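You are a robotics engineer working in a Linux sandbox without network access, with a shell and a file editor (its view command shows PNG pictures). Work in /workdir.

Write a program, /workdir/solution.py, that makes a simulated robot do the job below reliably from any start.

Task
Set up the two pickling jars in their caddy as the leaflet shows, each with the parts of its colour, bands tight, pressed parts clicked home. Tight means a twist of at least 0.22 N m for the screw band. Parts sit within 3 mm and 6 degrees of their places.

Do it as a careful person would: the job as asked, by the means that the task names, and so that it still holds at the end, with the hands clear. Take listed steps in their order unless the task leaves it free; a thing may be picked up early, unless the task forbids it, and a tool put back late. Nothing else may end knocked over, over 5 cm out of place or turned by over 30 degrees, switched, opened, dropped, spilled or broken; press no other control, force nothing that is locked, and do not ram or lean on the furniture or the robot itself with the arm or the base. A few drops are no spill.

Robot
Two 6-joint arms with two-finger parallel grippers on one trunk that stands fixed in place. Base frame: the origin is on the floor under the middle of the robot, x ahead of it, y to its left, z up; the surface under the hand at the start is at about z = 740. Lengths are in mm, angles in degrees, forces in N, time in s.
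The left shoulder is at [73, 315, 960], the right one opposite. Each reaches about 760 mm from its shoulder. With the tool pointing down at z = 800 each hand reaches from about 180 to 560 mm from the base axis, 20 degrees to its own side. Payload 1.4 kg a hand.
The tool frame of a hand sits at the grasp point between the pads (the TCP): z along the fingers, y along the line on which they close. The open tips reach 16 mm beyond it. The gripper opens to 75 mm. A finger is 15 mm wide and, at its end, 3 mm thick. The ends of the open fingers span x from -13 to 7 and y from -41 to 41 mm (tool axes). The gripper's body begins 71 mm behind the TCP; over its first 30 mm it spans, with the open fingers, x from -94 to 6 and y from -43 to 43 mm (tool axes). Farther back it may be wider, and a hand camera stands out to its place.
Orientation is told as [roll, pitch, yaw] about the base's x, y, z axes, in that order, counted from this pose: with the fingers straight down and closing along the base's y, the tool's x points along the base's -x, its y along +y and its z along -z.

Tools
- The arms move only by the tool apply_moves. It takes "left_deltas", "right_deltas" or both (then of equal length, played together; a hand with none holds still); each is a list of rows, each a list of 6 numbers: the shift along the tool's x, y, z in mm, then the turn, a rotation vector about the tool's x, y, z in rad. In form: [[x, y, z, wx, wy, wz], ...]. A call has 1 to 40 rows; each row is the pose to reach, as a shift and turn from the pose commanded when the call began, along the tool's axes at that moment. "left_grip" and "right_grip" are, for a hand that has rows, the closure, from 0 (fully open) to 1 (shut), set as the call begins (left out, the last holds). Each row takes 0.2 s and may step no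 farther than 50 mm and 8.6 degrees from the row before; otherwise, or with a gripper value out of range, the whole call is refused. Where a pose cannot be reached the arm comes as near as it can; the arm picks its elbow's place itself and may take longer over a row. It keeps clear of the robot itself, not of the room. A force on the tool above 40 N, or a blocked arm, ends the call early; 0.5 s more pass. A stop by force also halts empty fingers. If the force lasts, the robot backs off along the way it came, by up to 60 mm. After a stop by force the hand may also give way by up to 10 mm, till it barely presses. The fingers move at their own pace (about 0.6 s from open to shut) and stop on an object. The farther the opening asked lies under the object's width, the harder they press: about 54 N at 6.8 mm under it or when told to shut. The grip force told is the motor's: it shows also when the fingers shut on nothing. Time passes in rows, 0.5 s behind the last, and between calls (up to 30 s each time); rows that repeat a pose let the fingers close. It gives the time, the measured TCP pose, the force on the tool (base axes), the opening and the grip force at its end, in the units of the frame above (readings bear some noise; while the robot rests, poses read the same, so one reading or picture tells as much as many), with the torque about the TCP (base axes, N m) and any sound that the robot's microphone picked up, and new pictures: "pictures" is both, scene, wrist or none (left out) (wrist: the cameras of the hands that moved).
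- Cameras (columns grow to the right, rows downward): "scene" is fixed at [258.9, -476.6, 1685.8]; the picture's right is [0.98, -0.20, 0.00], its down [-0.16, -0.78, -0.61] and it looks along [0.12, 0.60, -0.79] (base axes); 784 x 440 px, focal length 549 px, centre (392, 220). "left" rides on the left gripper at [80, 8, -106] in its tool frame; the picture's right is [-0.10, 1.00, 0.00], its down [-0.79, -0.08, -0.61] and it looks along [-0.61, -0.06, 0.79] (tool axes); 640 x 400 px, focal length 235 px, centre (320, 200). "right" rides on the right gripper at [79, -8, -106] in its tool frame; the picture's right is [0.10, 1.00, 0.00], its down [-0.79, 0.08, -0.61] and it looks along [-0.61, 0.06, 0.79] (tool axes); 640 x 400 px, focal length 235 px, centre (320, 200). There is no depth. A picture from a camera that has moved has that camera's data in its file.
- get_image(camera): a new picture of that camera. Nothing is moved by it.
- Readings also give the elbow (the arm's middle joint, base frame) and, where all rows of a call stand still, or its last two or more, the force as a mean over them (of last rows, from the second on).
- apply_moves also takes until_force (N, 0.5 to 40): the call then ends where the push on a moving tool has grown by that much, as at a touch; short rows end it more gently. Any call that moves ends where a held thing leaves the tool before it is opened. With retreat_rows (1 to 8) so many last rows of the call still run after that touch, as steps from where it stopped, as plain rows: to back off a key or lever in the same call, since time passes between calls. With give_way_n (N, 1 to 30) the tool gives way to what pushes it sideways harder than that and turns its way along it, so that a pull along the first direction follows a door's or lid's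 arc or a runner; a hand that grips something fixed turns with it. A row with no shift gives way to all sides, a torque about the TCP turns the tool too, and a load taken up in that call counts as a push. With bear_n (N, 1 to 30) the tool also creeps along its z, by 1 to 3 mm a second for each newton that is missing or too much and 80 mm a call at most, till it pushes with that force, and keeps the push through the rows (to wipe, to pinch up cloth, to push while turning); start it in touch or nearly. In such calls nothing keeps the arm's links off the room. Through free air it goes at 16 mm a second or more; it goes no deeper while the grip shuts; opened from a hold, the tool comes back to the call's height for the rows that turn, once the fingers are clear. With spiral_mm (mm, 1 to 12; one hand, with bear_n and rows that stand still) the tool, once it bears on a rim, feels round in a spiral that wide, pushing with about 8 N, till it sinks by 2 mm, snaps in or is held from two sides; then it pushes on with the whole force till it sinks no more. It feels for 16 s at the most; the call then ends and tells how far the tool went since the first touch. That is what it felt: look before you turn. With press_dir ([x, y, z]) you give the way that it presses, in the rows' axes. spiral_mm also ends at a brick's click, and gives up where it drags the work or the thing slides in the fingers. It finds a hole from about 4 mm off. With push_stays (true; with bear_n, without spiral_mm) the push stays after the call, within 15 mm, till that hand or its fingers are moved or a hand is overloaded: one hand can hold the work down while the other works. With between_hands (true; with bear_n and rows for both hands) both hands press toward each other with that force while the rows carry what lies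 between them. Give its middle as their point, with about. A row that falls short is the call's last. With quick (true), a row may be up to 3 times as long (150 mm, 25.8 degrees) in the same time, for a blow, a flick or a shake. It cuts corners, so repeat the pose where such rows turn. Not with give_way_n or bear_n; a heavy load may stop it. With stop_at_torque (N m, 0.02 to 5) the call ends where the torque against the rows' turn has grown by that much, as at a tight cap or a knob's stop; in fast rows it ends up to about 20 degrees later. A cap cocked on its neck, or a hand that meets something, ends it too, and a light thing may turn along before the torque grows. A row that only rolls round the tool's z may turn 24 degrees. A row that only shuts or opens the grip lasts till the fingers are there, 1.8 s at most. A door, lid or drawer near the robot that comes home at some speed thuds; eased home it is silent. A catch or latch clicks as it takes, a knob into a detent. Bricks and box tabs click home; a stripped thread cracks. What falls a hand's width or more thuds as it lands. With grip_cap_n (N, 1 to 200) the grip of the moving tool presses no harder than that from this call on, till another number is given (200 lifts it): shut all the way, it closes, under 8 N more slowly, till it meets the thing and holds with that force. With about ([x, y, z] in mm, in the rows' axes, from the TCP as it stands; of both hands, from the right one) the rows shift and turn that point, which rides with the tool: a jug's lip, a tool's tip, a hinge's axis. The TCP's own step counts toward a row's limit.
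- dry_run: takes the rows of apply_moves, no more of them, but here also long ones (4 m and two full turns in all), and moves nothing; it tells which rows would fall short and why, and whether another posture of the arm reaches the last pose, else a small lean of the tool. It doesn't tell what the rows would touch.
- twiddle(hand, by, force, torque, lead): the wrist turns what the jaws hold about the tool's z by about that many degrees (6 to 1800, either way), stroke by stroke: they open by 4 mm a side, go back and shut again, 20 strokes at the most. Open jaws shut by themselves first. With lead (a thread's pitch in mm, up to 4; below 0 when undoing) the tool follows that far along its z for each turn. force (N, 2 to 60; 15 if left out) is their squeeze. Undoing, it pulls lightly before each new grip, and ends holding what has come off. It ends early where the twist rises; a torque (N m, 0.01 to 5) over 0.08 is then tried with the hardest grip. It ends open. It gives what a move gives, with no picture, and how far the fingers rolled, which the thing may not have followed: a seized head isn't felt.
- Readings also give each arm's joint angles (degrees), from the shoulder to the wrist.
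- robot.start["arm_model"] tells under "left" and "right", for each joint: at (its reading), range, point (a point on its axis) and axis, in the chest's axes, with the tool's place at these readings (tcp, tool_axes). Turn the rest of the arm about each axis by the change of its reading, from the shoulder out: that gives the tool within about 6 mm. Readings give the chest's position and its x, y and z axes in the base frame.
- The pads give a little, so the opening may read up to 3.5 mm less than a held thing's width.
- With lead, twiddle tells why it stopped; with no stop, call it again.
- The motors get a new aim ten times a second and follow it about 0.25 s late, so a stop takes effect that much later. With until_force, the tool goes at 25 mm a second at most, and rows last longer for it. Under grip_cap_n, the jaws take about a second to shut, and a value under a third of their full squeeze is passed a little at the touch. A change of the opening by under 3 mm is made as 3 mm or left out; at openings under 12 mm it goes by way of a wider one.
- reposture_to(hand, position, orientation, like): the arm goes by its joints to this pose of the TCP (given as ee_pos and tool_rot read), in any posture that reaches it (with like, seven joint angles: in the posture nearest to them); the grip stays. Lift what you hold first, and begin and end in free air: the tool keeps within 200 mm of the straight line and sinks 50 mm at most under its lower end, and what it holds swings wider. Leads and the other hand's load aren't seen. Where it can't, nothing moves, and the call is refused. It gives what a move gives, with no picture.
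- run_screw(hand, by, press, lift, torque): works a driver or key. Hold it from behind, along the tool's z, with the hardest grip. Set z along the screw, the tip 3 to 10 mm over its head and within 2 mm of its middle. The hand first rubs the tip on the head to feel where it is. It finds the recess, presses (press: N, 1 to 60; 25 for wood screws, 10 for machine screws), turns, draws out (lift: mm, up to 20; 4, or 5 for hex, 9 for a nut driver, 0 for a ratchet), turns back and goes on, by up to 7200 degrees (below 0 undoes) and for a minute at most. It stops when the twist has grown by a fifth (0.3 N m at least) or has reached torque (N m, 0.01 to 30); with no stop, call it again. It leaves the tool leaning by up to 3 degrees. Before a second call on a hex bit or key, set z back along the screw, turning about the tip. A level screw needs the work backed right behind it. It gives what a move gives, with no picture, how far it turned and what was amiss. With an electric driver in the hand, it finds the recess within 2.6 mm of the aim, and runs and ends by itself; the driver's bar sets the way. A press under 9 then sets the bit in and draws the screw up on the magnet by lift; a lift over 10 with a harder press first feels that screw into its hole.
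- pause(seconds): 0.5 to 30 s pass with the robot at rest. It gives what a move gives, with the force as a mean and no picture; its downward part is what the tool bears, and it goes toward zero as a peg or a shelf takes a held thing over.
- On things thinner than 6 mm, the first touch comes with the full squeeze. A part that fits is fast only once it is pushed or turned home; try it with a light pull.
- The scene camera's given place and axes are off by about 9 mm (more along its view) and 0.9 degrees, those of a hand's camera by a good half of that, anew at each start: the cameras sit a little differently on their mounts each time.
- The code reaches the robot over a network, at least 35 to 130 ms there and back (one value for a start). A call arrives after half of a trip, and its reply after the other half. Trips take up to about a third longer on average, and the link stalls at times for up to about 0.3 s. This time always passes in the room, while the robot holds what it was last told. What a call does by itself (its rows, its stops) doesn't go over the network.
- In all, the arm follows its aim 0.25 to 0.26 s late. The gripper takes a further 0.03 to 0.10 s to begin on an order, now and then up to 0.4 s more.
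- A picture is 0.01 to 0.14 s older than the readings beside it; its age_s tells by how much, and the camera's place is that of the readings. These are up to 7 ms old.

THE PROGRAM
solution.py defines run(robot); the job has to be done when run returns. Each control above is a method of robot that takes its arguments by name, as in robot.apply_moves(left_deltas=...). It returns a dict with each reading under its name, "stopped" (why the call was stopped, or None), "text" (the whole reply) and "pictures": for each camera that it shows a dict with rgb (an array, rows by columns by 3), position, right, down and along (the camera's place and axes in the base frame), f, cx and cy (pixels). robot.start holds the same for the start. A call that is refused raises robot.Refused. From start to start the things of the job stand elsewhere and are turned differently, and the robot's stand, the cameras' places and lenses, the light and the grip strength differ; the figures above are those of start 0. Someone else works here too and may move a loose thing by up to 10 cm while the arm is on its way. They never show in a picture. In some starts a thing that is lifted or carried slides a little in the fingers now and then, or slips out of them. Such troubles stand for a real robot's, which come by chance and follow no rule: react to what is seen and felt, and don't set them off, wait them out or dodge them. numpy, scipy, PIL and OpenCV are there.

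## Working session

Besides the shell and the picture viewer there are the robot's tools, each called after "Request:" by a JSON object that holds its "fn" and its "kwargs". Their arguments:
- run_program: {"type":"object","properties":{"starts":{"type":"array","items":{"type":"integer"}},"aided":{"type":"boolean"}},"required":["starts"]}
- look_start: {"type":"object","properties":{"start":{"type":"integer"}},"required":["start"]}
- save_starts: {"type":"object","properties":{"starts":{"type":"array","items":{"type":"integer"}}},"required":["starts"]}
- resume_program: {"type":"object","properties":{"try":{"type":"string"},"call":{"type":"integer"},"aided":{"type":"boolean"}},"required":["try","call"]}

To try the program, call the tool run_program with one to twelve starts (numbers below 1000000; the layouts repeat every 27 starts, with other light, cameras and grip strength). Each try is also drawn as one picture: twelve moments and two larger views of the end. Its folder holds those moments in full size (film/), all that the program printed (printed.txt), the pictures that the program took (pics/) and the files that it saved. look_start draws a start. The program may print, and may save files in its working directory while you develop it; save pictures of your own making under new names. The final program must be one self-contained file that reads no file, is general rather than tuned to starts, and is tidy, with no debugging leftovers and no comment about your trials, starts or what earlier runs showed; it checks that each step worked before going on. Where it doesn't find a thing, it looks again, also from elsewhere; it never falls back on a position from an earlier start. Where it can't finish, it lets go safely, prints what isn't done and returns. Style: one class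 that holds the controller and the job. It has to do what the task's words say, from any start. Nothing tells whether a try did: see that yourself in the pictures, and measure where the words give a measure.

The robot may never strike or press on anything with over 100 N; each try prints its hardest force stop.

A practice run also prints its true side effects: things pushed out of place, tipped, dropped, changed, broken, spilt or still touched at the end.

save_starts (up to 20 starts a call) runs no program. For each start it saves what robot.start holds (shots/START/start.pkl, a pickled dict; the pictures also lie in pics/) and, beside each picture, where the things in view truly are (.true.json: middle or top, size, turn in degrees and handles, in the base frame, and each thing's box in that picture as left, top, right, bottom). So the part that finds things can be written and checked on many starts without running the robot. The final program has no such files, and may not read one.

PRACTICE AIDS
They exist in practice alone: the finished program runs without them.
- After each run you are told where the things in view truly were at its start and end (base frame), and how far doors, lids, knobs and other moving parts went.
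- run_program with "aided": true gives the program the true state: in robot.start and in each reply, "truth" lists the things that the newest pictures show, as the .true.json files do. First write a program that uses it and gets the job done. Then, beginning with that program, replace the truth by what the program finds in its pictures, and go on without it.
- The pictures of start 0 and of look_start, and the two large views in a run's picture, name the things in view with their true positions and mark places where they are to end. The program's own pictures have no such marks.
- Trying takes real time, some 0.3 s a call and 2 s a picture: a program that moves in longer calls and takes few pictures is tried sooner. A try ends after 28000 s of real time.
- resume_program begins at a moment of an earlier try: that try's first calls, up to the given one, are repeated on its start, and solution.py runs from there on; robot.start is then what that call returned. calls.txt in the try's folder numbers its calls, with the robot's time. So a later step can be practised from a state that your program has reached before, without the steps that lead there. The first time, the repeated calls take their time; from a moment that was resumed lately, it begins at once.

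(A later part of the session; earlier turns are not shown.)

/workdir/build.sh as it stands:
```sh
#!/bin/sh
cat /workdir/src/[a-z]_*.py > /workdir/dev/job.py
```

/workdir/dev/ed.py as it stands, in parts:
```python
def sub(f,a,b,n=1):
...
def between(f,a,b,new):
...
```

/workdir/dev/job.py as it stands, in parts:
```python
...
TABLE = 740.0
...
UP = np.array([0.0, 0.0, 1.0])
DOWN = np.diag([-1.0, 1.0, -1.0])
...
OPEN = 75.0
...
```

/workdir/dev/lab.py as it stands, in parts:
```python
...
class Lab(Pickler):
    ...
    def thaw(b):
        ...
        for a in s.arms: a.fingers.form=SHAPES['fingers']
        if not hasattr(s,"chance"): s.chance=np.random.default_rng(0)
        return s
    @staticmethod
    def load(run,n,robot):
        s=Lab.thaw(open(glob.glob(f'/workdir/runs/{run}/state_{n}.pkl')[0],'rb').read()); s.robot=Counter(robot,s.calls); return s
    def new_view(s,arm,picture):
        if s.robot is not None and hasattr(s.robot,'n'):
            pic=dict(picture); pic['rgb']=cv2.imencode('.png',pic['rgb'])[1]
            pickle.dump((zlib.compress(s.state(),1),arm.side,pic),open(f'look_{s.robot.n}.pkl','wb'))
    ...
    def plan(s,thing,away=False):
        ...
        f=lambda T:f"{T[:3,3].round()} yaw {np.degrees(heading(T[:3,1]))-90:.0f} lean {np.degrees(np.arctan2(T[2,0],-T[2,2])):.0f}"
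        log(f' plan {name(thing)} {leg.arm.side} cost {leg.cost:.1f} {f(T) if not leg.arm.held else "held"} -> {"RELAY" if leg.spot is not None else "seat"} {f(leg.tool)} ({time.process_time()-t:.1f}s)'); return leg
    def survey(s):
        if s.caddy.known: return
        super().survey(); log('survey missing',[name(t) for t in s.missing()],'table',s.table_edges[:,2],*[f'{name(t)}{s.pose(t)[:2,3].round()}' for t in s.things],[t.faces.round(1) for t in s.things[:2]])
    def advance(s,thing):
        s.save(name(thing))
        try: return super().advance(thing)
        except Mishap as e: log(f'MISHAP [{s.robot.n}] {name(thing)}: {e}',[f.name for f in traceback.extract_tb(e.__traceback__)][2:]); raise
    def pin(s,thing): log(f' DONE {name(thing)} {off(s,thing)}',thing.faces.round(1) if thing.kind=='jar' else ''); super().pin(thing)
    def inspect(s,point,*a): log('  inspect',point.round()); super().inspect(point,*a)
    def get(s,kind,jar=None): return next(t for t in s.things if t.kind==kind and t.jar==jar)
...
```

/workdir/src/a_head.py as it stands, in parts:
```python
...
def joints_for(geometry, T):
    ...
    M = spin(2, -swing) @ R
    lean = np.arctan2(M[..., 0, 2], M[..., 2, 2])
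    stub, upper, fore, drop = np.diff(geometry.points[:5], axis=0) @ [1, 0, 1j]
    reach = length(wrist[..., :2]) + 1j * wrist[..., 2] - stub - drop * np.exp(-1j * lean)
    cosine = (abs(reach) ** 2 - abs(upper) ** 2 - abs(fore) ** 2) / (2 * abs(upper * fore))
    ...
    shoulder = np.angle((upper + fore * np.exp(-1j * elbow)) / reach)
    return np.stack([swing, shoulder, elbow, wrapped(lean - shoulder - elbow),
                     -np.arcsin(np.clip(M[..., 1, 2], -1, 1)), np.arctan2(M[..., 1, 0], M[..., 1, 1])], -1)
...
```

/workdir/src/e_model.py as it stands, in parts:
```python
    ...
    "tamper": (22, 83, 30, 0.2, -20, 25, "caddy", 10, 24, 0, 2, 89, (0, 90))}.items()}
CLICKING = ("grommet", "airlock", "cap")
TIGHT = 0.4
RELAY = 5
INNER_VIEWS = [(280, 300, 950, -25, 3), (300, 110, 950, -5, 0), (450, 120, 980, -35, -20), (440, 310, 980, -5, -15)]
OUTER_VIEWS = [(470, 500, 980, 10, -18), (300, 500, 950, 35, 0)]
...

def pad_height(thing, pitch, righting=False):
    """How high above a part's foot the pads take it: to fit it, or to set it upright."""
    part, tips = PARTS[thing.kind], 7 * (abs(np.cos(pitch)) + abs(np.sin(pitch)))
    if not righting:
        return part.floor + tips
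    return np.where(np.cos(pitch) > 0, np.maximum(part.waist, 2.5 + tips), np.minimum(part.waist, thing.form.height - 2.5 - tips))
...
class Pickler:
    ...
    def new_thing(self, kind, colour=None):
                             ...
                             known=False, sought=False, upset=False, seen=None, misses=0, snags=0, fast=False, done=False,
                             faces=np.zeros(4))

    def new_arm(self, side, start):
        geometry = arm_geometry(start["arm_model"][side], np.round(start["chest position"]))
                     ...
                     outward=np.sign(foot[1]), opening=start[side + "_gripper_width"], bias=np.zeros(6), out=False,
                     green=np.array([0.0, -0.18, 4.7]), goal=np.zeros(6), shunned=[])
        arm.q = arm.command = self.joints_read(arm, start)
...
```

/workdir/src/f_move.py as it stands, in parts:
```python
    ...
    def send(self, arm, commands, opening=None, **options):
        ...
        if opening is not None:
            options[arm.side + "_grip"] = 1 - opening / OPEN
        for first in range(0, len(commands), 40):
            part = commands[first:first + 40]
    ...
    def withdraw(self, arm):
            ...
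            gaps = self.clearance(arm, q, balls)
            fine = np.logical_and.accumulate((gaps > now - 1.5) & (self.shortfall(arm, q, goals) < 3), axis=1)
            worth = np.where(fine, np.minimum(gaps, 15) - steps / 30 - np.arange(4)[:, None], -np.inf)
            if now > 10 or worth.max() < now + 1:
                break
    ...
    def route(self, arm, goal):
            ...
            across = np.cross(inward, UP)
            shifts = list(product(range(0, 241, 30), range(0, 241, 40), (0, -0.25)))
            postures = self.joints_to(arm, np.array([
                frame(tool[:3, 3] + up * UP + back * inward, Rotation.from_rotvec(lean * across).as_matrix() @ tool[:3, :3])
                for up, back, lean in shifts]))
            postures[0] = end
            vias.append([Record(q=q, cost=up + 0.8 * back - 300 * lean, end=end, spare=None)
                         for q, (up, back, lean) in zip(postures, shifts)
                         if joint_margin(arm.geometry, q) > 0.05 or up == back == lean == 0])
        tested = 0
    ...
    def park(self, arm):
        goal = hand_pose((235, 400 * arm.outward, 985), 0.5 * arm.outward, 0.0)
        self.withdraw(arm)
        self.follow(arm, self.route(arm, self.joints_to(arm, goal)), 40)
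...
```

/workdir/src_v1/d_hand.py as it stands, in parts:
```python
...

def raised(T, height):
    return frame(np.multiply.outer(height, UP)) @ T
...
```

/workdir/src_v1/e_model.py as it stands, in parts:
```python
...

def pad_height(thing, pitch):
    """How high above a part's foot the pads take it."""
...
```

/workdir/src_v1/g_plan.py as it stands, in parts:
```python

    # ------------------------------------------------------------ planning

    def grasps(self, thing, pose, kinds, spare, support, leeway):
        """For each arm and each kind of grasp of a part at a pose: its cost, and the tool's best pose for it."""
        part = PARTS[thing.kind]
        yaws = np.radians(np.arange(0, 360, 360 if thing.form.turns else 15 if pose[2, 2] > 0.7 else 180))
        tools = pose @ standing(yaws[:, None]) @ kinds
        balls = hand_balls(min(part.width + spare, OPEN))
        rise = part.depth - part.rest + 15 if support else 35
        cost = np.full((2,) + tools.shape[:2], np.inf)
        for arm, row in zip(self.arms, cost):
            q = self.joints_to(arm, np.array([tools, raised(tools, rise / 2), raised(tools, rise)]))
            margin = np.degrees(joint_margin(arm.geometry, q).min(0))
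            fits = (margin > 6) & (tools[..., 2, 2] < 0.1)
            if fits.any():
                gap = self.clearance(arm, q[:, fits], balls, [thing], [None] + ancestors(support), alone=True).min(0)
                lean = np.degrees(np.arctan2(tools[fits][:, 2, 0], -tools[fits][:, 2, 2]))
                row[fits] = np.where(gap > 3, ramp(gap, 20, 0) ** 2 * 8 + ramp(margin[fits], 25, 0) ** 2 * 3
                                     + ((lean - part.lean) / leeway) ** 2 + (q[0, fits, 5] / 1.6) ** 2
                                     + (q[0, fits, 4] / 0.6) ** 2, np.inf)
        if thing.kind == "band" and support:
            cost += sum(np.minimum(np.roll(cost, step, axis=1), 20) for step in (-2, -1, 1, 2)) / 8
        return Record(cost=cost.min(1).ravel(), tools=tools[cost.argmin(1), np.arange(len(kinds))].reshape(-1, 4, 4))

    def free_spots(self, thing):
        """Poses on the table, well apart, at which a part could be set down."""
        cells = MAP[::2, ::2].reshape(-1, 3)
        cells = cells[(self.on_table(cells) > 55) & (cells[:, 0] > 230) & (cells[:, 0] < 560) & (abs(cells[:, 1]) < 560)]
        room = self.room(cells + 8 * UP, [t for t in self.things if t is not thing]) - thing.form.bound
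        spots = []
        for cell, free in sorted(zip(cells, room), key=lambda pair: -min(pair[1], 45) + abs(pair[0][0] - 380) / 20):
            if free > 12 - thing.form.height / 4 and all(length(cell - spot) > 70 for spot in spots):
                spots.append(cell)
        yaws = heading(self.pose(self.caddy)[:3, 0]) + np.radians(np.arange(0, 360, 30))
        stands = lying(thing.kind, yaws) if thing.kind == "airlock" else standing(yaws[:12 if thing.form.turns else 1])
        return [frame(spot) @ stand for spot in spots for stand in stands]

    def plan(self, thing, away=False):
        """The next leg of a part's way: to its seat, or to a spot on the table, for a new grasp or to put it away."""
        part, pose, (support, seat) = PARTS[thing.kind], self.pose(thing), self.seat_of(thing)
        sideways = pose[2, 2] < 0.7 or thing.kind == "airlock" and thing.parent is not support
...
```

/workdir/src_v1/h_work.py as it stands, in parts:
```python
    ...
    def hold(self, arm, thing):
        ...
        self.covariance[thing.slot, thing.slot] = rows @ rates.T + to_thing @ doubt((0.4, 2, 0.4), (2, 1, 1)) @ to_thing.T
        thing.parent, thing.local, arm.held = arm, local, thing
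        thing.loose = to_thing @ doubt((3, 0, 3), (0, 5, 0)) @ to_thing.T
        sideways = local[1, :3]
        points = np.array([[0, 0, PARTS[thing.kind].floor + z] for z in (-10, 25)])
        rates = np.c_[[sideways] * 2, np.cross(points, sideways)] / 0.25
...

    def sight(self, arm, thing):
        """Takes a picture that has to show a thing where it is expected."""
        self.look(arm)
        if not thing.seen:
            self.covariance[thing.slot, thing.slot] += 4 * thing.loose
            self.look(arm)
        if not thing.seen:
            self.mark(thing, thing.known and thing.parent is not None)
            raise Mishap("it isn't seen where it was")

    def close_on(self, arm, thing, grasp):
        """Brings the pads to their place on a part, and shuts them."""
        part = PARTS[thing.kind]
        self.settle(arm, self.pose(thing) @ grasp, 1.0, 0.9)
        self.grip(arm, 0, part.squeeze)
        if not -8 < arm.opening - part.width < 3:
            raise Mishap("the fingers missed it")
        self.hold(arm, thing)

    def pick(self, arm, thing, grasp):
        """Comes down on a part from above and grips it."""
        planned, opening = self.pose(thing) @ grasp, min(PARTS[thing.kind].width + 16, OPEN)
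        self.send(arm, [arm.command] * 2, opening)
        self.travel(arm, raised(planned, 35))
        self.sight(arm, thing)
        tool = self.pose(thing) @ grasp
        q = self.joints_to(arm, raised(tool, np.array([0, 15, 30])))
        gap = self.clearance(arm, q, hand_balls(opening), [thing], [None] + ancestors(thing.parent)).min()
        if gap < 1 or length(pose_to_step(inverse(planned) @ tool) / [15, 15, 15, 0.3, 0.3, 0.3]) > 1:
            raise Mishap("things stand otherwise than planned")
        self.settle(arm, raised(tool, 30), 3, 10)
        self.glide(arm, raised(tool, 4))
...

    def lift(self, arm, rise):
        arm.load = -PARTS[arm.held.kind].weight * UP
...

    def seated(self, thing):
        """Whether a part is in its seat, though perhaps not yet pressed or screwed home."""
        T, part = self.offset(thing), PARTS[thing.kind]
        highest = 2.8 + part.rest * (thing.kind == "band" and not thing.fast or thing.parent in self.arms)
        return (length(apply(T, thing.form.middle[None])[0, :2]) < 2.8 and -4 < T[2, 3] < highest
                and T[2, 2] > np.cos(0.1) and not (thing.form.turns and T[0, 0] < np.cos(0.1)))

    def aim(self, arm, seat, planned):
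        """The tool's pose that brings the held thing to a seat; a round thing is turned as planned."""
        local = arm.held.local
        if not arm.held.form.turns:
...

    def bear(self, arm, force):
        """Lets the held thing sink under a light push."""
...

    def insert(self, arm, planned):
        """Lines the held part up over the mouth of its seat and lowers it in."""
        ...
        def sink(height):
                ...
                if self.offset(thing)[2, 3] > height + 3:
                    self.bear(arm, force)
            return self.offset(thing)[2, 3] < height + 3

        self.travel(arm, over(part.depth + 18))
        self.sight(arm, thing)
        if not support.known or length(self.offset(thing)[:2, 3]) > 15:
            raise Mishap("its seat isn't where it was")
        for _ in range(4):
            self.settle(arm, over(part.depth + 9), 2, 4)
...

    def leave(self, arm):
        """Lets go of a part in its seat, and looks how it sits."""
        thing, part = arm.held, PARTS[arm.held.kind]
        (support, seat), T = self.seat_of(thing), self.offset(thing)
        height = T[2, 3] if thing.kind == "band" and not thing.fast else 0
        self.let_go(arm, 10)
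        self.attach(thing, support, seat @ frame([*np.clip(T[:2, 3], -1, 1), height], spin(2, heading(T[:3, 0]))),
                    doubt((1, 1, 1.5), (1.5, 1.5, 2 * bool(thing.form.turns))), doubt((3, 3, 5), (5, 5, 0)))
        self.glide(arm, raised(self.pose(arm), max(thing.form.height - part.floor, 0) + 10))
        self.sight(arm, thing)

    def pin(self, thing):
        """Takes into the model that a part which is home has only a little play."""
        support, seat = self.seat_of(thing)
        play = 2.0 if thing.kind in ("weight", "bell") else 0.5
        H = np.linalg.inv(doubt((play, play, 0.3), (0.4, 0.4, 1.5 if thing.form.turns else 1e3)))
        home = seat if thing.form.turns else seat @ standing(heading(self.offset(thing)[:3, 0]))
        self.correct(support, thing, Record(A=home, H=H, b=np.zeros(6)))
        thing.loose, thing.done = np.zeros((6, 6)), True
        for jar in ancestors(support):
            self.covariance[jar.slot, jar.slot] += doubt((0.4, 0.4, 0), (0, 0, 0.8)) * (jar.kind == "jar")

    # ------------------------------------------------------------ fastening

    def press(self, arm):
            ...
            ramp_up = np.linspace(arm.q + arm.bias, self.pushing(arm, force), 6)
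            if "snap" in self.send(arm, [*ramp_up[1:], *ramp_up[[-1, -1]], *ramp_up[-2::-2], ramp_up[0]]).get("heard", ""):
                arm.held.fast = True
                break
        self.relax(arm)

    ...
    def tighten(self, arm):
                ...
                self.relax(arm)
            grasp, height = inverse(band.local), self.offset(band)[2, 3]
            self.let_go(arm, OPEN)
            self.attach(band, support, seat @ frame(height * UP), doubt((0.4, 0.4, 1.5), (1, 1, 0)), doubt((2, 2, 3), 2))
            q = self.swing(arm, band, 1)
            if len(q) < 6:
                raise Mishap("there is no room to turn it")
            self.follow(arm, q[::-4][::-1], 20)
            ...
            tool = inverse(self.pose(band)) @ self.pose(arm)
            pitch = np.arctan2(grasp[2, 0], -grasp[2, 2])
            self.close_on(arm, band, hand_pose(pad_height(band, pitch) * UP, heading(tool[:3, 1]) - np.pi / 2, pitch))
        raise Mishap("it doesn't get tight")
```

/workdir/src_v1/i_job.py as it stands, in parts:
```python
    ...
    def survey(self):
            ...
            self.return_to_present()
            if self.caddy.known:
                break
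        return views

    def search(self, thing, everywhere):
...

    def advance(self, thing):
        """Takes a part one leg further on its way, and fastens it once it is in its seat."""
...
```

```bash
cd /workdir; cat > /tmp/e3.py <<'E'
import sys; sys.path.insert(0,'/workdir/dev')
from ed import *
sub('f_move','''            fine = np.logical_and.accumulate((gaps > now - 1.5) & (self.shortfall(arm, q, goals) < 3), axis=1)
            worth = np.where(fine, np.minimum(gaps, 15) - steps / 30 - np.arange(4)[:, None], -np.inf)
''','''            rank = np.arange(len(ways))[:, None]
            fine = ((gaps > now - 1.5) | (rank == 0)) & (self.shortfall(arm, q, goals) < 3)
            worth = np.where(np.logical_and.accumulate(fine, axis=1), np.minimum(gaps, 15) - steps / 30 - rank, -np.inf)
''')
sub('f_move','''        goal = hand_pose((235, 400 * arm.outward, 985), 0.5 * arm.outward, 0.0)
''','''        pitch = np.radians(lean(self.pose(arm))) if arm.held and arm.held.kind == "jar" else 0.0
        goal = hand_pose((235, 400 * arm.outward, 985), 0.5 * arm.outward, pitch)
''')
sub('f_move','''            options[arm.side + "_grip"] = 1 - opening / OPEN
''','''            options[arm.side + "_grip"], arm.shut = 1 - opening / OPEN, opening == 0
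''')
sub('f_move',"(0, -0.25)))","(0, -0.25)))")
sub('f_move',"Rotation.from_rotvec(lean * across)","Rotation.from_rotvec(swing * across)")
sub('f_move',"for up, back, lean in shifts]))","for up, back, swing in shifts]))")
sub('f_move',"0.8 * back - 300 * lean,","0.8 * back - 300 * swing,")
sub('f_move',"for q, (up, back, lean) in zip","for q, (up, back, swing) in zip")
sub('f_move',"up == back == lean == 0","up == back == swing == 0")
sub('a_head',"lean = np.arctan2(M","slope = np.arctan2(M")
sub('a_head',"np.exp(-1j * lean)","np.exp(-1j * slope)")
sub('a_head',"wrapped(lean - shoulder","wrapped(slope - shoulder")
sub('d_hand','''def raised(T''','''def lean(tool):
    """A tool's pitch in degrees."""
    return np.degrees(np.arctan2(tool[..., 2, 0], -tool[..., 2, 2]))


def raised(T''')
sub('e_model',"goal=np.zeros(6), shunned=[])","shut=False, goal=np.zeros(6), shunned=[])")
sub('e_model',"faces=np.zeros(4))\n\n    def new_arm","righting=False, width=0, faces=np.zeros(4))\n\n    def new_arm")
sub('e_model','CLICKING = ("grommet", "airlock", "cap")\n','CLICKING = ("grommet", "airlock", "cap")\nFASTENED = CLICKING + ("band",)\n')
sub('e_model',"RELAY = 5\n","RELAY, HOPELESS = 5, 60\n")

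open('/workdir/src/g_plan.py','w').write('''
    # ------------------------------------------------------------ planning

    @contextmanager
    def foreseen(self, thing):
        """Shows the model as it will be at a part's turn, with the earlier parts in their seats."""
        earlier = [(t, t.parent, t.local) for t in self.order[:self.order.index(thing)] if not t.done]
        for other, *_ in earlier:
            other.parent, other.local = self.seat_of(other)
        try:
            yield
        finally:
            for other, parent, local in earlier:
                other.parent, other.local = parent, local

    def grasps(self, thing, pose, kinds, support, leeway):
        """For each arm and each kind of grasp of a part at a pose: its cost, and the tool's best pose for it."""
        part = PARTS[thing.kind]
        yaws = np.radians(np.arange(0, 360, 360 if thing.form.turns else 15 if abs(pose[2, 2]) > 0.97 else 180))
        tools = pose @ standing(yaws[:, None]) @ kinds
        balls = hand_balls(min(thing.width + (10 if support else 16), OPEN))
        rise = part.depth - part.rest + 15 if support else 35
        middle = apply(pose, thing.form.middle[None])
        others = [t for t in self.things if t is not thing and t not in ancestors(support)]
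        cost = np.full((2,) + tools.shape[:2], np.inf)
        for arm, row in zip(self.arms, cost):
            fits = (tools[..., 2, 2] < 0.1) & (lean(tools) < 36)
            q = self.joints_to(arm, raised(tools[fits], np.array([[0], [rise / 2], [rise]])))
            margin = np.degrees(joint_margin(arm.geometry, q).min(0))
            fits[fits], q, margin = margin > 8, q[:, margin > 8], margin[margin > 8]
            if fits.any():
                gap = self.clearance(arm, q, balls, [thing], [None] + ancestors(support), alone=True).min(0)
                rays = (apply(tools[fits], arm.camera.local[None, :3, 3]) - middle) * np.linspace(0.15, 0.7, 7)[:, None]
                row[fits] = np.where(gap > 3, 0, np.inf) + (
                    8 * ramp(gap, 20, 0) ** 2 + 6 * ramp(margin, 30, 6) ** 2 + ((lean(tools[fits]) - part.lean) / leeway) ** 2
                    + (q[0, :, 5] / 1.6) ** 2 + (q[0, :, 4] / 0.6) ** 2 + 3 * ramp(self.room(middle + rays, others).min(1), 6, 0)
                    + sum(3 * np.exp(-(length(q[2] - goal) / 0.4) ** 2) for goal in arm.shunned))
        if thing.kind == "band" and support:
            cost += sum(np.minimum(np.roll(cost, step, axis=1), 20) for step in (-2, -1, 1, 2)) / 8
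        return Record(cost=cost.min(1).ravel(), tools=tools[cost.argmin(1), np.arange(len(kinds))].reshape(-1, 4, 4))

    def free_spots(self, thing):
        """Poses on the table, well apart, at which a part could be set down; a fallen one may be let go askew."""
        form, tilts = thing.form, PARTS[thing.kind].tilts
        cells = MAP[::2, ::2].reshape(-1, 3)
        cells = cells[(self.on_table(cells) > 55) & (cells[:, 0] > 230) & (cells[:, 0] < 560) & (abs(cells[:, 1]) < 560)]
        room = self.room(cells + 8 * UP, [t for t in self.things if t is not thing], 120.0) - form.bound
        spots = []
        for cell, free in sorted(zip(cells, room), key=lambda pair: -min(pair[1], 45) + abs(pair[0][0] - 380) / 20):
            if free > 12 - form.height / 4 and all(length(cell - spot) > 70 for spot in spots):
                spots.append(cell)
        if thing.upset:
            spots = sorted(spots[:12], key=lambda spot: length(spot - self.middle(thing)))[:5]
            steady = np.degrees(np.arctan2(form.hull[0].r[0], form.height / 2))
            tilts = [t for t in tilts if t < 180] + [share * steady for share in (0.3, 0.6) if tilts[0] == 0]
        yaws = heading(self.pose(self.caddy)[:3, 0]) + np.radians(np.arange(0, 360, 30))
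        return [frame(spot) @ stand for spot in spots for t in tilts[:None if thing.upset else 1]
                for stand in resting(thing.kind, t, yaws[:None if t or form.turns else 1])]

    def plan(self, thing, away=False):
        """The next leg of a part's way: to its seat, or to a spot on the table, for a new grasp or to put it away."""
        part, pose, (support, seat) = PARTS[thing.kind], self.pose(thing), self.seat_of(thing)
        held = thing.parent in self.arms
        if not held:
            thing.righting = thing.upset and (tilt(pose) > 100 or 2 * thing.form.radius > part.width + 1)
            thing.width = 2 * thing.form.radius if thing.righting else part.width
        sideways = thing.upset or part.tilts[0] > 0 and thing.parent is not support
        leeway = 45 if sideways else part.leeway
        pitches = np.radians(np.arange(*(-180, 180) if thing.righting else (-130, 131) if sideways else (-60, 21), 5))
        yaws = np.radians(np.arange(0, 360, 15 if thing.form.turns else 360))
        fresh = hand_pose(pad_height(thing, pitches)[:, None] * UP, yaws[:, None], pitches).reshape(-1, 4, 4)

        def options(kinds, spots):
            return [self.grasps(thing, self.pose(support) @ seat, kinds, support, leeway)] + [
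                self.grasps(thing, spot, kinds, None, leeway) for spot in spots]

        def onward(spots):
            if thing.upset:
                return [RELAY * (1 + tilt(spot) / 30) for spot in spots]
            with self.foreseen(thing):
                costs = np.array([end.cost for end in options(fresh, spots)])
            legs = np.array([(costs + row).min(1) for row in costs]) + RELAY
            best = np.minimum(legs[0], (legs[1:] + legs[0, 1:, None]).min(0, initial=np.inf))
            return list(np.minimum(best[1:], HOPELESS if away else np.inf))

        if held:
            kinds = inverse(thing.local)[None]
            kinds = kinds if thing.form.turns else standing(np.pi / 2 - heading(kinds[0, :3, 1])) @ kinds
            start = Record(cost=np.array([0 if arm.held is thing else np.inf for arm in self.arms]), tools=[pose] * 2)
        else:
            kinds, start = fresh, self.grasps(thing, pose, fresh, thing.parent, leeway)
        ends, spots, rest = options(kinds, []), [], [np.inf if away or thing.righting else 0]
        reached = np.isfinite(start.cost).any()
        if reached and (start.cost + ends[0].cost).min() + rest[0] > RELAY + 2 and (away or not self.seated(thing)):
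            spots = self.free_spots(thing)
            ends, rest = options(kinds, spots), rest + onward(spots)
        total = np.array([start.cost + end.cost + more for end, more in zip(ends, rest)])
        index, way = np.unravel_index(total.argmin(), total.shape)
        return Record(arm=self.arms[2 * way // total.shape[1]], grasp=inverse(pose) @ start.tools[way], reached=reached,
                      spot=spots[index - 1] if index else None, tool=ends[index].tools[way], cost=total[index, way])

    def barred(self, thing):
        """Whether a part had better be fetched now, because it will be hard to get at when its turn comes."""
        with self.foreseen(thing):
            later = self.plan(thing)
        return not later.reached or later.cost > 2 * RELAY + 2 and min(later.cost - 2, HOPELESS) > self.plan(thing, True).cost

    def inspect(self, point, eyes, appeal=None):
        """Looks at a point with a free hand, from a place that appeals and is apart from the earlier ones in eyes."""
        choices = []
        for arm in self.arms:
            yaws, pitches, ranges = np.array(list(product(range(-75, 76, 25), range(-45, 16, 15), (200, 240, 300, 400)))).T
            R = spin(2, heading(point - arm.geometry.points[0]) + np.radians(yaws)) @ spin(1, np.radians(pitches)) @ DOWN
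            places = point - ranges[:, None] * (R @ [-0.3, 0, 0.95])
            tools = frame(places, R) @ frame(-arm.camera.local[:3, 3])
            q = self.joints_to(arm, tools)
            fits = (joint_margin(arm.geometry, q) > 0.15) & (self.clearance(arm, q, hand_balls(OPEN), alone=True) > 35)
            blind = self.room(point + (places - point)[:, None] * np.linspace(0.25, 0.7, 7)[:, None], self.things).min(1) < 3
            choices += [(min([200, *(length(eye - other) for other in eyes)]) / 150 - far / 400 + 0.2 * (arm is self.active)
                         + (appeal(eye) if appeal else 2 * (eye - point)[2] / far) - hid, arm, tool, eye)
                        for tool, eye, far, hid in zip(tools[fits], places[fits], ranges[fits], blind[fits]) if not arm.held]
        if not choices:
            return self.look(self.active)
        _, arm, tool, eye = max(choices, key=lambda choice: choice[0])
        eyes.append(eye)
        self.travel(arm, tool)
        return self.look(arm)
''')
sub('e_model','''def pad_height(thing, pitch, righting=False):''','''def pad_height(thing, pitch):''')
sub('e_model',"    if not righting:\n","    if not thing.righting:\n")

sub('h_work','''np.array([[0, 0, PARTS[thing.kind].floor + z] for z in (-10, 25)])''','''np.array([[0, 0, apply(inverse(local), PAD[None])[0, 2] + z] for z in (-18, 18)])''')
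sub('h_work',"thing.parent, thing.local, arm.held = arm, local, thing","thing.parent, thing.local, thing.snags, arm.held = arm, local, 0, thing")
between('h_work',"    def sight(","    def lift(",'''    def sight(self, arm, thing):
        """Takes a picture that must not belie a thing's place."""
        if not self.confirm(self.look(arm), thing):
            raise Mishap("it isn't seen where it was")

    def close_on(self, arm, thing, grasp):
        """Brings the pads to their place on a part, and shuts them."""
        self.settle(arm, self.pose(thing) @ grasp, 1.0, 0.9)
        self.grip(arm, 0, PARTS[thing.kind].squeeze)
        if not -8 < arm.opening - thing.width < 3:
            thing.misses += 1
            raise Mishap("the fingers missed it")
        self.hold(arm, thing)

    def pick(self, arm, thing, grasp):
        """Comes down on a part from above and grips it."""
        planned, opening = self.pose(thing) @ grasp, min(thing.width + (10 if thing.parent else 16), OPEN)
        self.send(arm, [arm.command] * 2, opening)
        self.travel(arm, raised(planned, 35))
        self.sight(arm, thing)
        tool = self.pose(thing) @ grasp
        q = self.joints_to(arm, raised(tool, np.array([0, 15, 30])))
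        gap = self.clearance(arm, q, hand_balls(opening), [thing], [None] + ancestors(thing.parent)).min()
        if gap < 1 or length(pose_to_step(inverse(planned) @ tool) / [15, 15, 15, 0.3, 0.3, 0.3]) > 1:
            raise Mishap("things stand otherwise than planned")
        self.settle(arm, raised(tool, 30), 3, 10)
        self.glide(arm, raised(tool, 5))
        self.sight(arm, thing)
        self.close_on(arm, thing, grasp)

''')
between('h_work',"    def seated(","    def aim(",'''    def seated(self, thing):
        """Whether a part is in its seat, though perhaps not yet pressed or screwed home."""
        T, part = self.offset(thing), PARTS[thing.kind]
        aside = length(apply(T, thing.form.middle[None])[0, :2])
        if thing.kind in FASTENED:
            return thing.fast or aside < 4.5 and -5 < T[2, 3] < max(part.rest + 3, part.depth - 3) and tilt(T) < 11
        return (aside < (2.8 if part.push else 2.3) and -4 < T[2, 3] < 2.8 + part.rest * (thing.parent in self.arms)
                and tilt(T) < 5.5 and not (thing.form.turns and T[0, 0] < np.cos(0.1)))

''')
between('h_work',"    def bear(","    def insert(",'''    def jostle(self, thing):
        """Takes into the model that work on a part may have shifted its jar in the pocket, and the caddy."""
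        for other in ancestors(self.seat_of(thing)[0]):
            shift, turn = {"jar": (0.4, 0.8), "caddy": (0.3, 0.1)}.get(other.kind, (0, 0))
            self.covariance[other.slot, other.slot] += doubt((shift, shift, 0), (0, 0, turn))

    def bear(self, arm, force):
        """Lets the held thing sink under a light push."""
        goal = self.pushing(arm, force)
        self.send(arm, [*np.linspace(arm.command, goal, 4)[1:], goal, goal])
        self.relax(arm)

    def let_go(self, arm, spare):
        thing, arm.held, arm.load = arm.held, None, np.zeros(3)
        self.grip(arm, min(thing.width + spare, OPEN))

    def set_down(self, arm, spot, planned):
        """Sets the held part on a free spot of the table."""
        thing = arm.held
        self.travel(arm, raised(self.aim(arm, spot, planned), 25))
        self.confirm(self.look(arm), thing)
        self.settle(arm, raised(self.aim(arm, spot, planned), 6), 3, 3)
        self.settle(arm, raised(self.aim(arm, spot, planned), -0.5), 3, 1.5, 2)
        self.bear(arm, 1)
        self.put_on_table(thing, frame((self.pose(thing) - spot)[:3, 3] * [1, 1, 0]) @ spot, 2, 5)
        thing.upset = abs(tilt(spot) - PARTS[thing.kind].tilts[0]) > 1
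        self.let_go(arm, 16)
        self.withdraw(arm)
        if thing.upset:
            self.lose(thing)
        else:
            self.sight(arm, thing)

''')
sub('h_work','''                    self.bear(arm, force)
            return''','''                    self.bear(arm, force)
                    self.jostle(thing)
            return''')
sub('h_work','''        self.travel(arm, over(part.depth + 18))
        self.sight(arm, thing)
        if not support.known or length(self.offset(thing)[:2, 3]) > 15:
            raise Mishap("its seat isn't where it was")
''','''        before = self.pose(support)[:3, 3]
        self.travel(arm, over(part.depth + 18))
        view = self.look(arm)
        if not self.confirm(view, self.caddy) or length(self.pose(support)[:3, 3] - before) > 15:
            raise Mishap("its seat isn't where it was")
        if not self.confirm(view, thing):
            raise Mishap("it isn't seen between the fingers")
''')
between('h_work',"    def leave(","    # ------------------------------------------------------------ fastening",'''    def leave(self, arm):
        """Lets go of a part in its seat, and looks how it sits."""
        thing = arm.held
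        (support, seat), T = self.seat_of(thing), self.offset(thing)
        height = min(T[2, 3], PARTS["band"].rest) if thing.kind == "band" and not thing.fast else 0
        self.attach(thing, support, seat @ frame([*np.clip(T[:2, 3], -1, 1), height], spin(2, heading(T[:3, 0]))),
                    doubt((1, 1, 1.5), (1.5, 1.5, 2 * bool(thing.form.turns))), doubt((3, 3, 5), (5, 5, 0)))
        thing.upset = False
        self.jostle(thing)
        self.let_go(arm, 10)
        self.withdraw(arm)
        self.confirm(self.look(arm), thing)
        thing.misses = int(not thing.seen)

    def pin(self, thing):
        """Takes into the model that a part which is home has only a little play."""
        support, seat = self.seat_of(thing)
        play = 2.0 if thing.kind in ("weight", "bell") else 0.7 if thing.kind == "jar" else 0.4
        H = np.linalg.inv(doubt((play, play, 0.3), (0.4, 0.4, 1.5 if thing.form.turns else 1e3)))
        home = seat if thing.form.turns else seat @ standing(heading(self.offset(thing)[:3, 0]))
        self.correct(support, thing, Record(A=home, H=H, b=np.zeros(6)))
        thing.loose, thing.done = doubt((1, 1, 0), (0, 0, 2)) * (thing.kind == "jar"), True

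''')
sub('h_work','''            if "snap" in self.send(arm, [*ramp_up[1:], *ramp_up[[-1, -1]], *ramp_up[-2::-2], ramp_up[0]]).get("heard", ""):
                arm.held.fast = True
                break
''','''            self.send(arm, [*ramp_up[1:], *ramp_up[[-1, -1]], *ramp_up[-2::-2], ramp_up[0]])
            if arm.held.fast:
                break
''')
sub('h_work','''            self.let_go(arm, OPEN)
            self.attach(band, support, seat @ frame(height * UP), doubt((0.4, 0.4, 1.5), (1, 1, 0)), doubt((2, 2, 3), 2))
''','''            self.attach(band, support, seat @ frame(height * UP), doubt((0.4, 0.4, 1.5), (1, 1, 0)), doubt((2, 2, 3), 2))
            self.jostle(band)
            self.let_go(arm, OPEN)
''')
sub('h_work',"grasp, height = inverse(band.local), self.offset(band)[2, 3]","pitch, height = np.radians(lean(inverse(band.local))), self.offset(band)[2, 3]")
sub('h_work',"            pitch = np.arctan2(grasp[2, 0], -grasp[2, 2])\n","")

between('i_job',"    def advance(",None,'''    def identify(self, thing):
        """Finds out from two close pictures how a fallen part lies."""
        eyes = []
        views = [self.inspect(self.middle(thing), eyes) for _ in range(2)]
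        poses = frame([*self.middle(thing)[:2], TABLE]) @ stances(thing.kind, True)
        scores = np.zeros(len(poses))
        for view in views:
            self.recall(view)
            for i, pose in enumerate(poses):
                self.put_on_table(thing, pose, 3, 8)
                A, rates = self.relative(view.arm.camera, thing)
                fitted = fit(view, thing.form, thing.shade, A, A, rates @ self.covariance @ rates.T,
                             lambda points, A: self.visible(view, thing, points, A))
                scores[i] += fitted.merit if fitted else 0
        self.put_on_table(thing, poses[scores.argmax()], 3, 8)
        thing.upset = abs(tilt(thing.local) - PARTS[thing.kind].tilts[0]) > 1
        for view in views:
            self.recall(view)
            self.observe(view, thing)
        self.return_to_present()

    def seek(self, thing):
        """Makes sure of the places of the caddy and of a part, and looks briefly for whatever else is missing."""
        needed = [self.caddy] + ancestors(thing)
        for other in (self.caddy, thing):
            eyes = []
            for _ in range(3):
                if other.known and other.misses and other.parent not in self.arms:
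                    self.confirm(self.inspect(self.middle(other), eyes), other)
        for lost in self.missing():
            if lost in needed or not lost.sought:
                self.search(lost, lost in needed)
        if thing.known and thing.upset and thing.parent is None:
            self.identify(thing)
        if thing.kind == "jar" and thing.parent is None:
            self.find_label(thing)
        if not thing.known or not self.caddy.known:
            raise DeadEnd("it can't be found")

    def advance(self, thing, away=False):
        """Takes a part one leg further on its way, and fastens it once it is in its seat."""
        part = PARTS[thing.kind]
        if thing.fast:
            return self.leave(thing.parent) if thing.parent in self.arms else self.pin(thing)
        self.seek(thing)
        arm, seated = thing.parent, self.seated(thing)
        if arm not in self.arms:
            if seated and thing.kind not in FASTENED:
                return self.pin(thing)
            leg, rise = self.plan(thing, away), part.depth - part.rest + 15 if thing.parent else 35
            if np.isinf(leg.cost):
                raise DeadEnd("there is no way to take it there")
            arm = leg.arm
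            self.pick(arm, thing, leg.grasp)
            if not seated:
                self.lift(arm, rise)
        if not seated:
            if thing.kind == "jar":
                self.face_label(thing)
            leg = self.plan(thing, away or thing.snags > 1)
            if np.isinf(leg.cost):
                raise Mishap("it can't be taken on with this grasp")
            if leg.spot is not None:
                return self.set_down(arm, leg.spot, leg.tool)
            self.insert(arm, leg.tool)
        if thing.kind in FASTENED and not thing.fast and abs(lean(self.pose(arm))) < 63:
            (self.tighten if thing.kind == "band" else self.press)(arm)
        self.leave(arm)

    def recover(self):
        """After a mishap: finds out what the hand holds, leaves it if it stands firm, and takes the hand clear."""
        arm = self.active
        self.relax(arm)
        thing = arm.held
        if thing:
            thing.snags += 1
            self.grip(arm, 0, PARTS[thing.kind].squeeze)
            gone, T = arm.opening < thing.width - 9, self.offset(thing)
            if self.seated(thing) or gone and length(T[:2, 3]) < 15 and tilt(T) < 15:
                self.leave(arm)
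            elif gone:
                self.lose(thing)
                self.let_go(arm, 10)
        elif arm.shut:
            self.grip(arm, min(arm.opening + 10, OPEN))
        self.withdraw(arm)

    def persist(self, label, action, finished, attempts):
        """Repeats an action until it is finished, and recovers from each mishap on the way."""
        for arm in self.arms:
            arm.shunned = []
        for _ in range(attempts):
            if finished():
                break
            try:
                action()
            except DeadEnd as mishap:
                print(f"{label}: {mishap}")
                break
            except (Mishap, self.robot.Refused) as mishap:
                print(f"{label}: {mishap}")
                self.active.shunned.append(self.active.goal)
                for _ in range(3):
                    with suppress(Mishap, self.robot.Refused):
                        self.recover()
                        break

    def put_away(self, thing):
        leg = self.plan(thing, away=True)
        if np.isinf(leg.cost):
            raise DeadEnd("there is no place to put it down")
        self.set_down(thing.parent, leg.spot, leg.tool)

    def handle(self, thing, early=False):
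        """Works on a part until it is home or, if early, until it lies within easy reach; ends with empty hands."""
        def finished():
            return thing.parent not in self.arms and thing.known and not self.barred(thing) if early else thing.done

        self.persist(title(thing), lambda: self.advance(thing, early), finished, 6 if early else 16)
        self.persist(title(thing), lambda: self.put_away(thing), lambda: thing.parent not in self.arms, 4)

    def steps(self):
        """The parts in the leaflet's order, step by step, those of the farther jar first."""
        pockets = {colour: apply(self.pose(self.caddy), np.array([[x, 0, 0]]))[0] for colour, x in POCKETS.items()}
        for kind in STACK:
            pair = [thing for thing in self.things if thing.kind == kind]
            if kind in PLAIN:
                pair.sort(key=lambda thing: thing.local[1, 3])
                for thing, colour in zip(pair, sorted(COLOURS, key=lambda colour: pockets[colour][1])):
                    thing.jar = colour
            yield sorted(pair, key=lambda thing: -pockets[thing.jar][0])
        yield [self.tamper]

    def work(self):
        self.persist("survey", self.survey, lambda: self.caddy.known, 3)
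        steps = list(self.steps()) if self.caddy.known else []
        self.order = sum(steps, [])
        for thing in self.order[:1:-1]:
            if not thing.done and thing.parent in (None, self.holder) and not any(t.done for t in self.order):
                self.handle(thing, early=True)
        for step in steps:
            for thing in step * 2:
                if not any(arm.held for arm in self.arms):
                    self.handle(thing)
            if not all(thing.done for thing in step):
                break
        for arm in self.arms:
            self.persist("withdrawing", lambda: self.park(arm), lambda: not arm.out, 4)
        left = [title(thing) for thing in self.things if thing.kind in PARTS and not thing.done]
        print("Not done: " + ", ".join(left) if left else "Both jars are set up.")


def run(robot):
    Pickler(robot).work()
''')
E
python3 /tmp/e3.py; ./build.sh; python3 -c "import sys; sys.path.insert(0,'dev'); import job"; grep -h -o 'caddy![^ ]*' runs/024*/log.txt | head -20
```

```text
caddy!(30,0.70,0.13)
caddy!(366,0.54,0.09)
caddy!(358,0.53,0.09)
caddy!(129,0.55,0.05)
caddy!(204,0.50,0.08)
```

```bash
cd /workdir; cat > /tmp/e4.py <<'E'
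import sys; sys.path.insert(0,'/workdir/dev')
from ed import *
sub('i_job',"return thing.parent not in self.arms and thing.known and not self.barred(thing) if early else thing.done","return not (thing.parent in self.arms or thing.known and self.barred(thing)) if early else thing.done")
sub('i_job','''            if not thing.done and thing.parent in (None, self.holder) and not any(t.done for t in self.order):
                self.handle(thing, early=True)
''','''            self.handle(thing, early=True)
''')
sub('i_job','''            if self.caddy.known:
                break
        return views
''','''            if self.caddy.known:
                return self.seek(self.caddy)
''')
s=open('/workdir/dev/lab.py').read()
s=s.replace('''        if not hasattr(s,"chance"): s.chance=np.random.default_rng(0)
''','''        if not hasattr(s,"chance"): s.chance=np.random.default_rng(0)
        if not hasattr(s,"order"): s.order=[]
        for t in s.things:
            for k,v in dict(upset=False,snags=0,righting=False,width=PARTS[t.kind].width if t.kind in PARTS else 0).items(): t.__dict__.setdefault(k,v)
        for a in s.arms:
            a.geometry.limits[2,0]=np.radians(-71)
            for k,v in dict(shut=False,goal=np.zeros(6),shunned=[]).items(): a.__dict__.setdefault(k,v)
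''')
s=s.replace('''    def advance(s,thing):
        s.save(name(thing))
        try: return super().advance(thing)
''','''    def handle(s,thing,early=False):
        if not (early and any(t.done for t in s.things)): super().handle(thing,early)
    def barred(s,thing):
        s.quiet=True; r=super().barred(thing); s.quiet=False
        if r: log('BARRED',name(thing))
        return r
    def identify(s,thing):
        super().identify(thing); log(f'IDENTIFIED [{s.robot.n}]',name(thing),s.middle(thing).round(),'tilt',tilt(thing.local).round(),'yaw',np.degrees(heading(thing.local[:3,2])).round())
    def steps(s):
        if s.order: return [s.order[i:i+2] for i in range(0,len(s.order),2)]
        return super().steps()
    def advance(s,thing,away=False):
        s.save(name(thing))
        try: return super().advance(thing,away)
''')
s=s.replace("        log(f' plan {name(thing)}","        if not getattr(s,'quiet',0): log(f' plan {name(thing)}")
s=s.replace("super().inspect(point,*a)","return super().inspect(point,*a)")
open('/workdir/dev/lab.py','w').write(s)
E
python3 /tmp/e4.py; ./build.sh
cat > dev/sim.py <<'E'
# sim.py RUN.. : plan-only walk through the job from a post-survey model
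from lab import *
import lab
lab.log=lambda *a:None
class Sim(Lab):
    def move(s,thing,away):
        for leg_no in range(5):
            leg=s.plan(thing,away); T=s.pose(thing)@leg.grasp
            s.out.append(f"{'EARLY ' if away else ''}{name(thing)}:{leg.arm.side[0]}{leg.cost:.0f}" + ('R' if leg.spot is not None else '') + (f"({lean(T):.0f},{lean(leg.tool):.0f})" if leg.cost>9 else ''))
            if np.isinf(leg.cost): s.out[-1]+=f" DEAD reached={leg.reached} {s.middle(thing).round()}"; 
            else:
                arm=leg.arm; thing.width=PARTS[thing.kind].width; arm.opening=thing.width
                rise=PARTS[thing.kind].depth+18 if leg.spot is None else 25
                for a in s.arms: a.q=s.joints_to(a,hand_pose((235,400*a.outward,985),.5*a.outward,0.))
                try:
                    arm.opening=min(thing.width+16,75); q=s.joints_to(arm,raised(T,35)); s.route(arm,q); arm.q=q; arm.opening=thing.width
                    keep=thing.parent,thing.local; thing.parent,thing.local,arm.held=arm,inverse(leg.grasp),thing
                    s.route(arm,s.joints_to(arm,raised(leg.tool,rise)))
                except Mishap as e: s.out[-1]+=' NOPATH'
                arm.held=None
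            if leg.spot is None or np.isinf(leg.cost):
                if away: return
                thing.parent,thing.local=s.seat_of(thing); thing.done=True
                if thing.kind in('airlock',): 
                    leg=s.plan(thing); s.out.append(f'press{leg.cost:.0f}({lean(leg.tool):.0f})')
                return
            thing.parent,thing.local=None,leg.spot
            if away: return
for run in sys.argv[1:]:
    f=sorted(glob.glob(f'/workdir/runs/{run}/state_*.pkl'),key=lambda f:int(f.split('_')[-1][:-4]))[0]
    s=Lab.thaw(open(f,'rb').read()); s.__class__=Sim; s.out=[]; s.quiet=True; t0=time.time()
    s.order=[]; s.order=sum(s.steps(),[])
    for t in s.order[:1:-1]:
        if t.known and s.barred(t): s.move(t,True)
    for t in s.order:
        if t.known: s.move(t,False)
        else: s.out.append(name(t)+' UNKNOWN'); t.parent,t.local=s.seat_of(t); t.done=True
    print('##',run,f'{time.time()-t0:.0f}s caddy',s.middle(s.caddy).round()[:2],' '.join(s.out),flush=True)
E
(python3 dev/sim.py 025_start{0,1,2,3,4} 024_start13 > /tmp/s1.txt 2>&1 &  python3 dev/sim.py 025_start{5,6,7,8} 024_start{19,25} > /tmp/s2.txt 2>&1; wait); cat /tmp/s1.txt /tmp/s2.txt
```

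```text
Traceback (most recent call last):
  File "/workdir/dev/sim.py", line 34, in <module>
    if t.known and s.barred(t): s.move(t,True)
                   ~~~~~~~~^^^
  File "/workdir/dev/lab.py", line 78, in barred
    s.quiet=True; r=super().barred(thing); s.quiet=False
                    ~~~~~~~~~~~~~~^^^^^^^
  File "/workdir/dev/job.py", line 1439, in barred
    return not later.reached or later.cost > 2 * RELAY + 2 and min(later.cost - 2, HOPELESS) > self.plan(thing, True).cost
               ^^^^^^^^^^^^^
AttributeError: 'NoneType' object has no attribute 'reached'
Traceback (most recent call last):
  File "/workdir/dev/sim.py", line 34, in <module>
    if t.known and s.barred(t): s.move(t,True)
                   ~~~~~~~~^^^
  File "/workdir/dev/lab.py", line 78, in barred
    s.quiet=True; r=super().barred(thing); s.quiet=False
                    ~~~~~~~~~~~~~~^^^^^^^
  File "/workdir/dev/job.py", line 1439, in barred
    return not later.reached or later.cost > 2 * RELAY + 2 and min(later.cost - 2, HOPELESS) > self.plan(thing, True).cost
               ^^^^^^^^^^^^^
AttributeError: 'NoneType' object has no attribute 'reached'
```

```bash
cd /workdir; python3 - <<'E'
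s=open('dev/lab.py').read()
s=s.replace("({time.process_time()-t:.1f}s)'); return leg","({time.process_time()-t:.1f}s)')\n        return leg")
s=s.replace("s.quiet=True; r=super().barred(thing); s.quiet=False","q=getattr(s,'quiet',0); s.quiet=True; r=super().barred(thing); s.quiet=q")
open('dev/lab.py','w').write(s)
E
(python3 dev/sim.py 025_start{0,1,2,3,4} 024_start13 > /tmp/s1.txt 2>&1 &  python3 dev/sim.py 025_start{5,6,7,8} 024_start{19,25} > /tmp/s2.txt 2>&1; wait); cat /tmp/s1.txt /tmp/s2.txt
```

```text
## 025_start0 100s caddy [467. 171.] p.jar:l8 o.jar:r8R o.jar:l1 p.weight:l0 o.weight:l0 p.lid:l1 o.lid:r3 p.band:l6 o.band:l6 p.grommet:l3 o.grommet:l2 p.airlock:l12R(-10,-10) p.airlock:r2 press0(-15) o.airlock:r4 press0(-15) p.bell:l0 o.bell:l0 p.cap:l1 o.cap:l1 .tamper:l2
## 025_start1 90s caddy [498. -58.] p.jar:l4 o.jar:l10R(-45,-45) o.jar:r1 p.weight:l1 o.weight:r0 p.lid:l2 o.lid:r1 p.band:l7 o.band:r6 p.grommet:l3 o.grommet:r3 p.airlock:l13R(-40,-40) p.airlock:r3 press1(-25) o.airlock:r8R o.airlock:r2 press1(-20) p.bell:l1 o.bell:r0 p.cap:l3 o.cap:r1 .tamper:r2
## 025_start2 69s caddy [466. 209.] EARLY o.airlock:linf(-40,-130) DEAD reached=False [613. -90. 757.] p.jar:l2 o.jar:r5R o.jar:l0 p.weight:l0 o.weight:l0 p.lid:l1 o.lid:l1 p.band:l6 o.band:l6 p.grommet:l2 o.grommet:l4 p.airlock:l8R p.airlock:r3 press0(-15) o.airlock:linf(-40,-130) DEAD reached=False [613. -90. 757.] press0(-15) p.bell:l0 o.bell:l0 p.cap:l6 o.cap:r5 .tamper:l2
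## 025_start3 108s caddy [ 556. -191.] EARLY p.cap:linf(-60,30) DEAD reached=False [734. 192. 747.] EARLY p.grommet:linf(-60,-60) DEAD reached=False [ 699. -151.  748.] o.jar:r8R o.jar:r1 p.jar:l6R p.jar:r1 o.weight:r0 p.weight:r2 o.lid:r2 p.lid:l7R p.lid:r2 o.band:r5 p.band:l11R(-15,-15) p.band:r5 o.grommet:r2 p.grommet:linf(-60,-60) DEAD reached=False [ 699. -151.  748.] o.airlock:r8R o.airlock:r3 press1(-20) p.airlock:l8R p.airlock:l3 press1(-25) o.bell:r5 p.bell:r1 o.cap:r2 p.cap:linf(-60,-60) DEAD reached=False [734. 192. 747.] .tamper:r2
## 025_start4 37s caddy [456.  11.] o.jar:r4 p.jar:l1 o.weight:l1 p.weight:l0 o.lid:r1 p.lid:l1 o.band:r6 p.band:l5 o.grommet:r2 p.grommet:l3 o.airlock:r6 press1(-20) p.airlock:l8R p.airlock:l2 press0(-15) o.bell:r0 p.bell:l1 o.cap:r1 p.cap:l3 .tamper:r2
## 024_start13 28s caddy [516. -91.] EARLY o.band:linf(-60,-60) DEAD reached=False [671. -95. 747.] p.jar:l4 o.jar:r3 p.weight:r1 o.weight:r0 p.lid:l3 o.lid:r1 p.band:r7 o.band:linf(-60,-60) DEAD reached=False [671. -95. 747.] p.grommet:l4 o.grommet:r5 p.airlock:l7R p.airlock:l2 press2(-25) o.airlock:r3 press1(-20) p.bell:r1 o.bell:r1 p.cap:l4 o.cap:r2 .tamper:r2
## 025_start5 17s caddy [452. -70.] EARLY o.airlock:linf(-40,-130) DEAD reached=False [588. -66. 756.] p.jar:l2 o.jar:r2 p.weight:r0 o.weight:l5 p.lid:l2 o.lid:r3 p.band:l12(-30,-30) o.band:r5 p.grommet:l4 o.grommet:r2 p.airlock:l3 press1(-20) o.airlock:linf(-40,-130) DEAD reached=False [588. -66. 756.] press0(-15) p.bell:l2 o.bell:r0 p.cap:l2 o.cap:r2 .tamper:r2
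## 025_start6 84s caddy [ 552. -207.] p.jar:r10R(-40,-40) p.jar:r2 o.jar:r0 p.weight:r0 o.weight:r0 p.lid:r2 o.lid:r1 p.band:r6 o.band:l17R(-35,-35) o.band:r6 p.grommet:r3 o.grommet:r2 p.airlock:l8R p.airlock:r3 press1(-25) o.airlock:r7 press1(-20) p.bell:r2 o.bell:r1 p.cap:l7R p.cap:r2 o.cap:r8 .tamper:r2
## 025_start7 87s caddy [ 431. -173.] p.jar:l6R p.jar:r1 o.jar:r1 p.weight:r2 o.weight:r0 p.lid:l9(-45,-45) o.lid:r1 p.band:r5 o.band:r6 p.grommet:r3 o.grommet:r6 p.airlock:r8R p.airlock:l3 press0(-10) o.airlock:r3 press0(-15) p.bell:r0 o.bell:r0 p.cap:r1 o.cap:r1 .tamper:r2
## 025_start8 76s caddy [500. 253.] o.jar:l8R o.jar:l1 p.jar:l1 o.weight:l0 p.weight:l0 o.lid:l1 p.lid:l2 o.band:l6 p.band:l20(-45,-45) o.grommet:r13(-50,-50) p.grommet:l2 o.airlock:r4 press0(-15) p.airlock:l11R(10,10) p.airlock:l3 press0(-15) o.bell:l2 p.bell:l0 o.cap:l2 p.cap UNKNOWN .tamper:l2
## 024_start19 61s caddy [379. -33.] p.jar:l6R p.jar:r0 o.jar:r1 p.weight:r0 o.weight:r0 p.lid:r1 o.lid:r2 p.band:r6 o.band:l6 p.grommet:l2 o.grommet:r2 p.airlock:l9R p.airlock:r3 press0(-15) o.airlock:r3 press0(-10) p.bell:r0 o.bell:r0 p.cap:l2 o.cap:r1 .tamper:r3
## 024_start25 95s caddy [607. -47.] EARLY p.cap:linf(-60,30) DEAD reached=False [745. 248. 747.] EARLY o.band:linf(-60,-60) DEAD reached=False [ 783. -390.  748.] p.jar:l16R(-40,-40) p.jar:r5 o.jar:r11R(-40,-40) o.jar:r2 p.weight:l8 o.weight:r2 p.lid:l4 o.lid:r3 p.band:l16(-40,-40) o.band:linf(-60,-60) DEAD reached=False [ 783. -390.  748.] p.grommet:l7 o.grommet:r4 p.airlock:l4 press6(-45) o.airlock:r8R o.airlock:l3 press3(-35) p.bell:l4 o.bell:r2 p.cap:linf(-60,-60) DEAD reached=False [745. 248. 747.] o.cap:r4 .tamper:r2
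```

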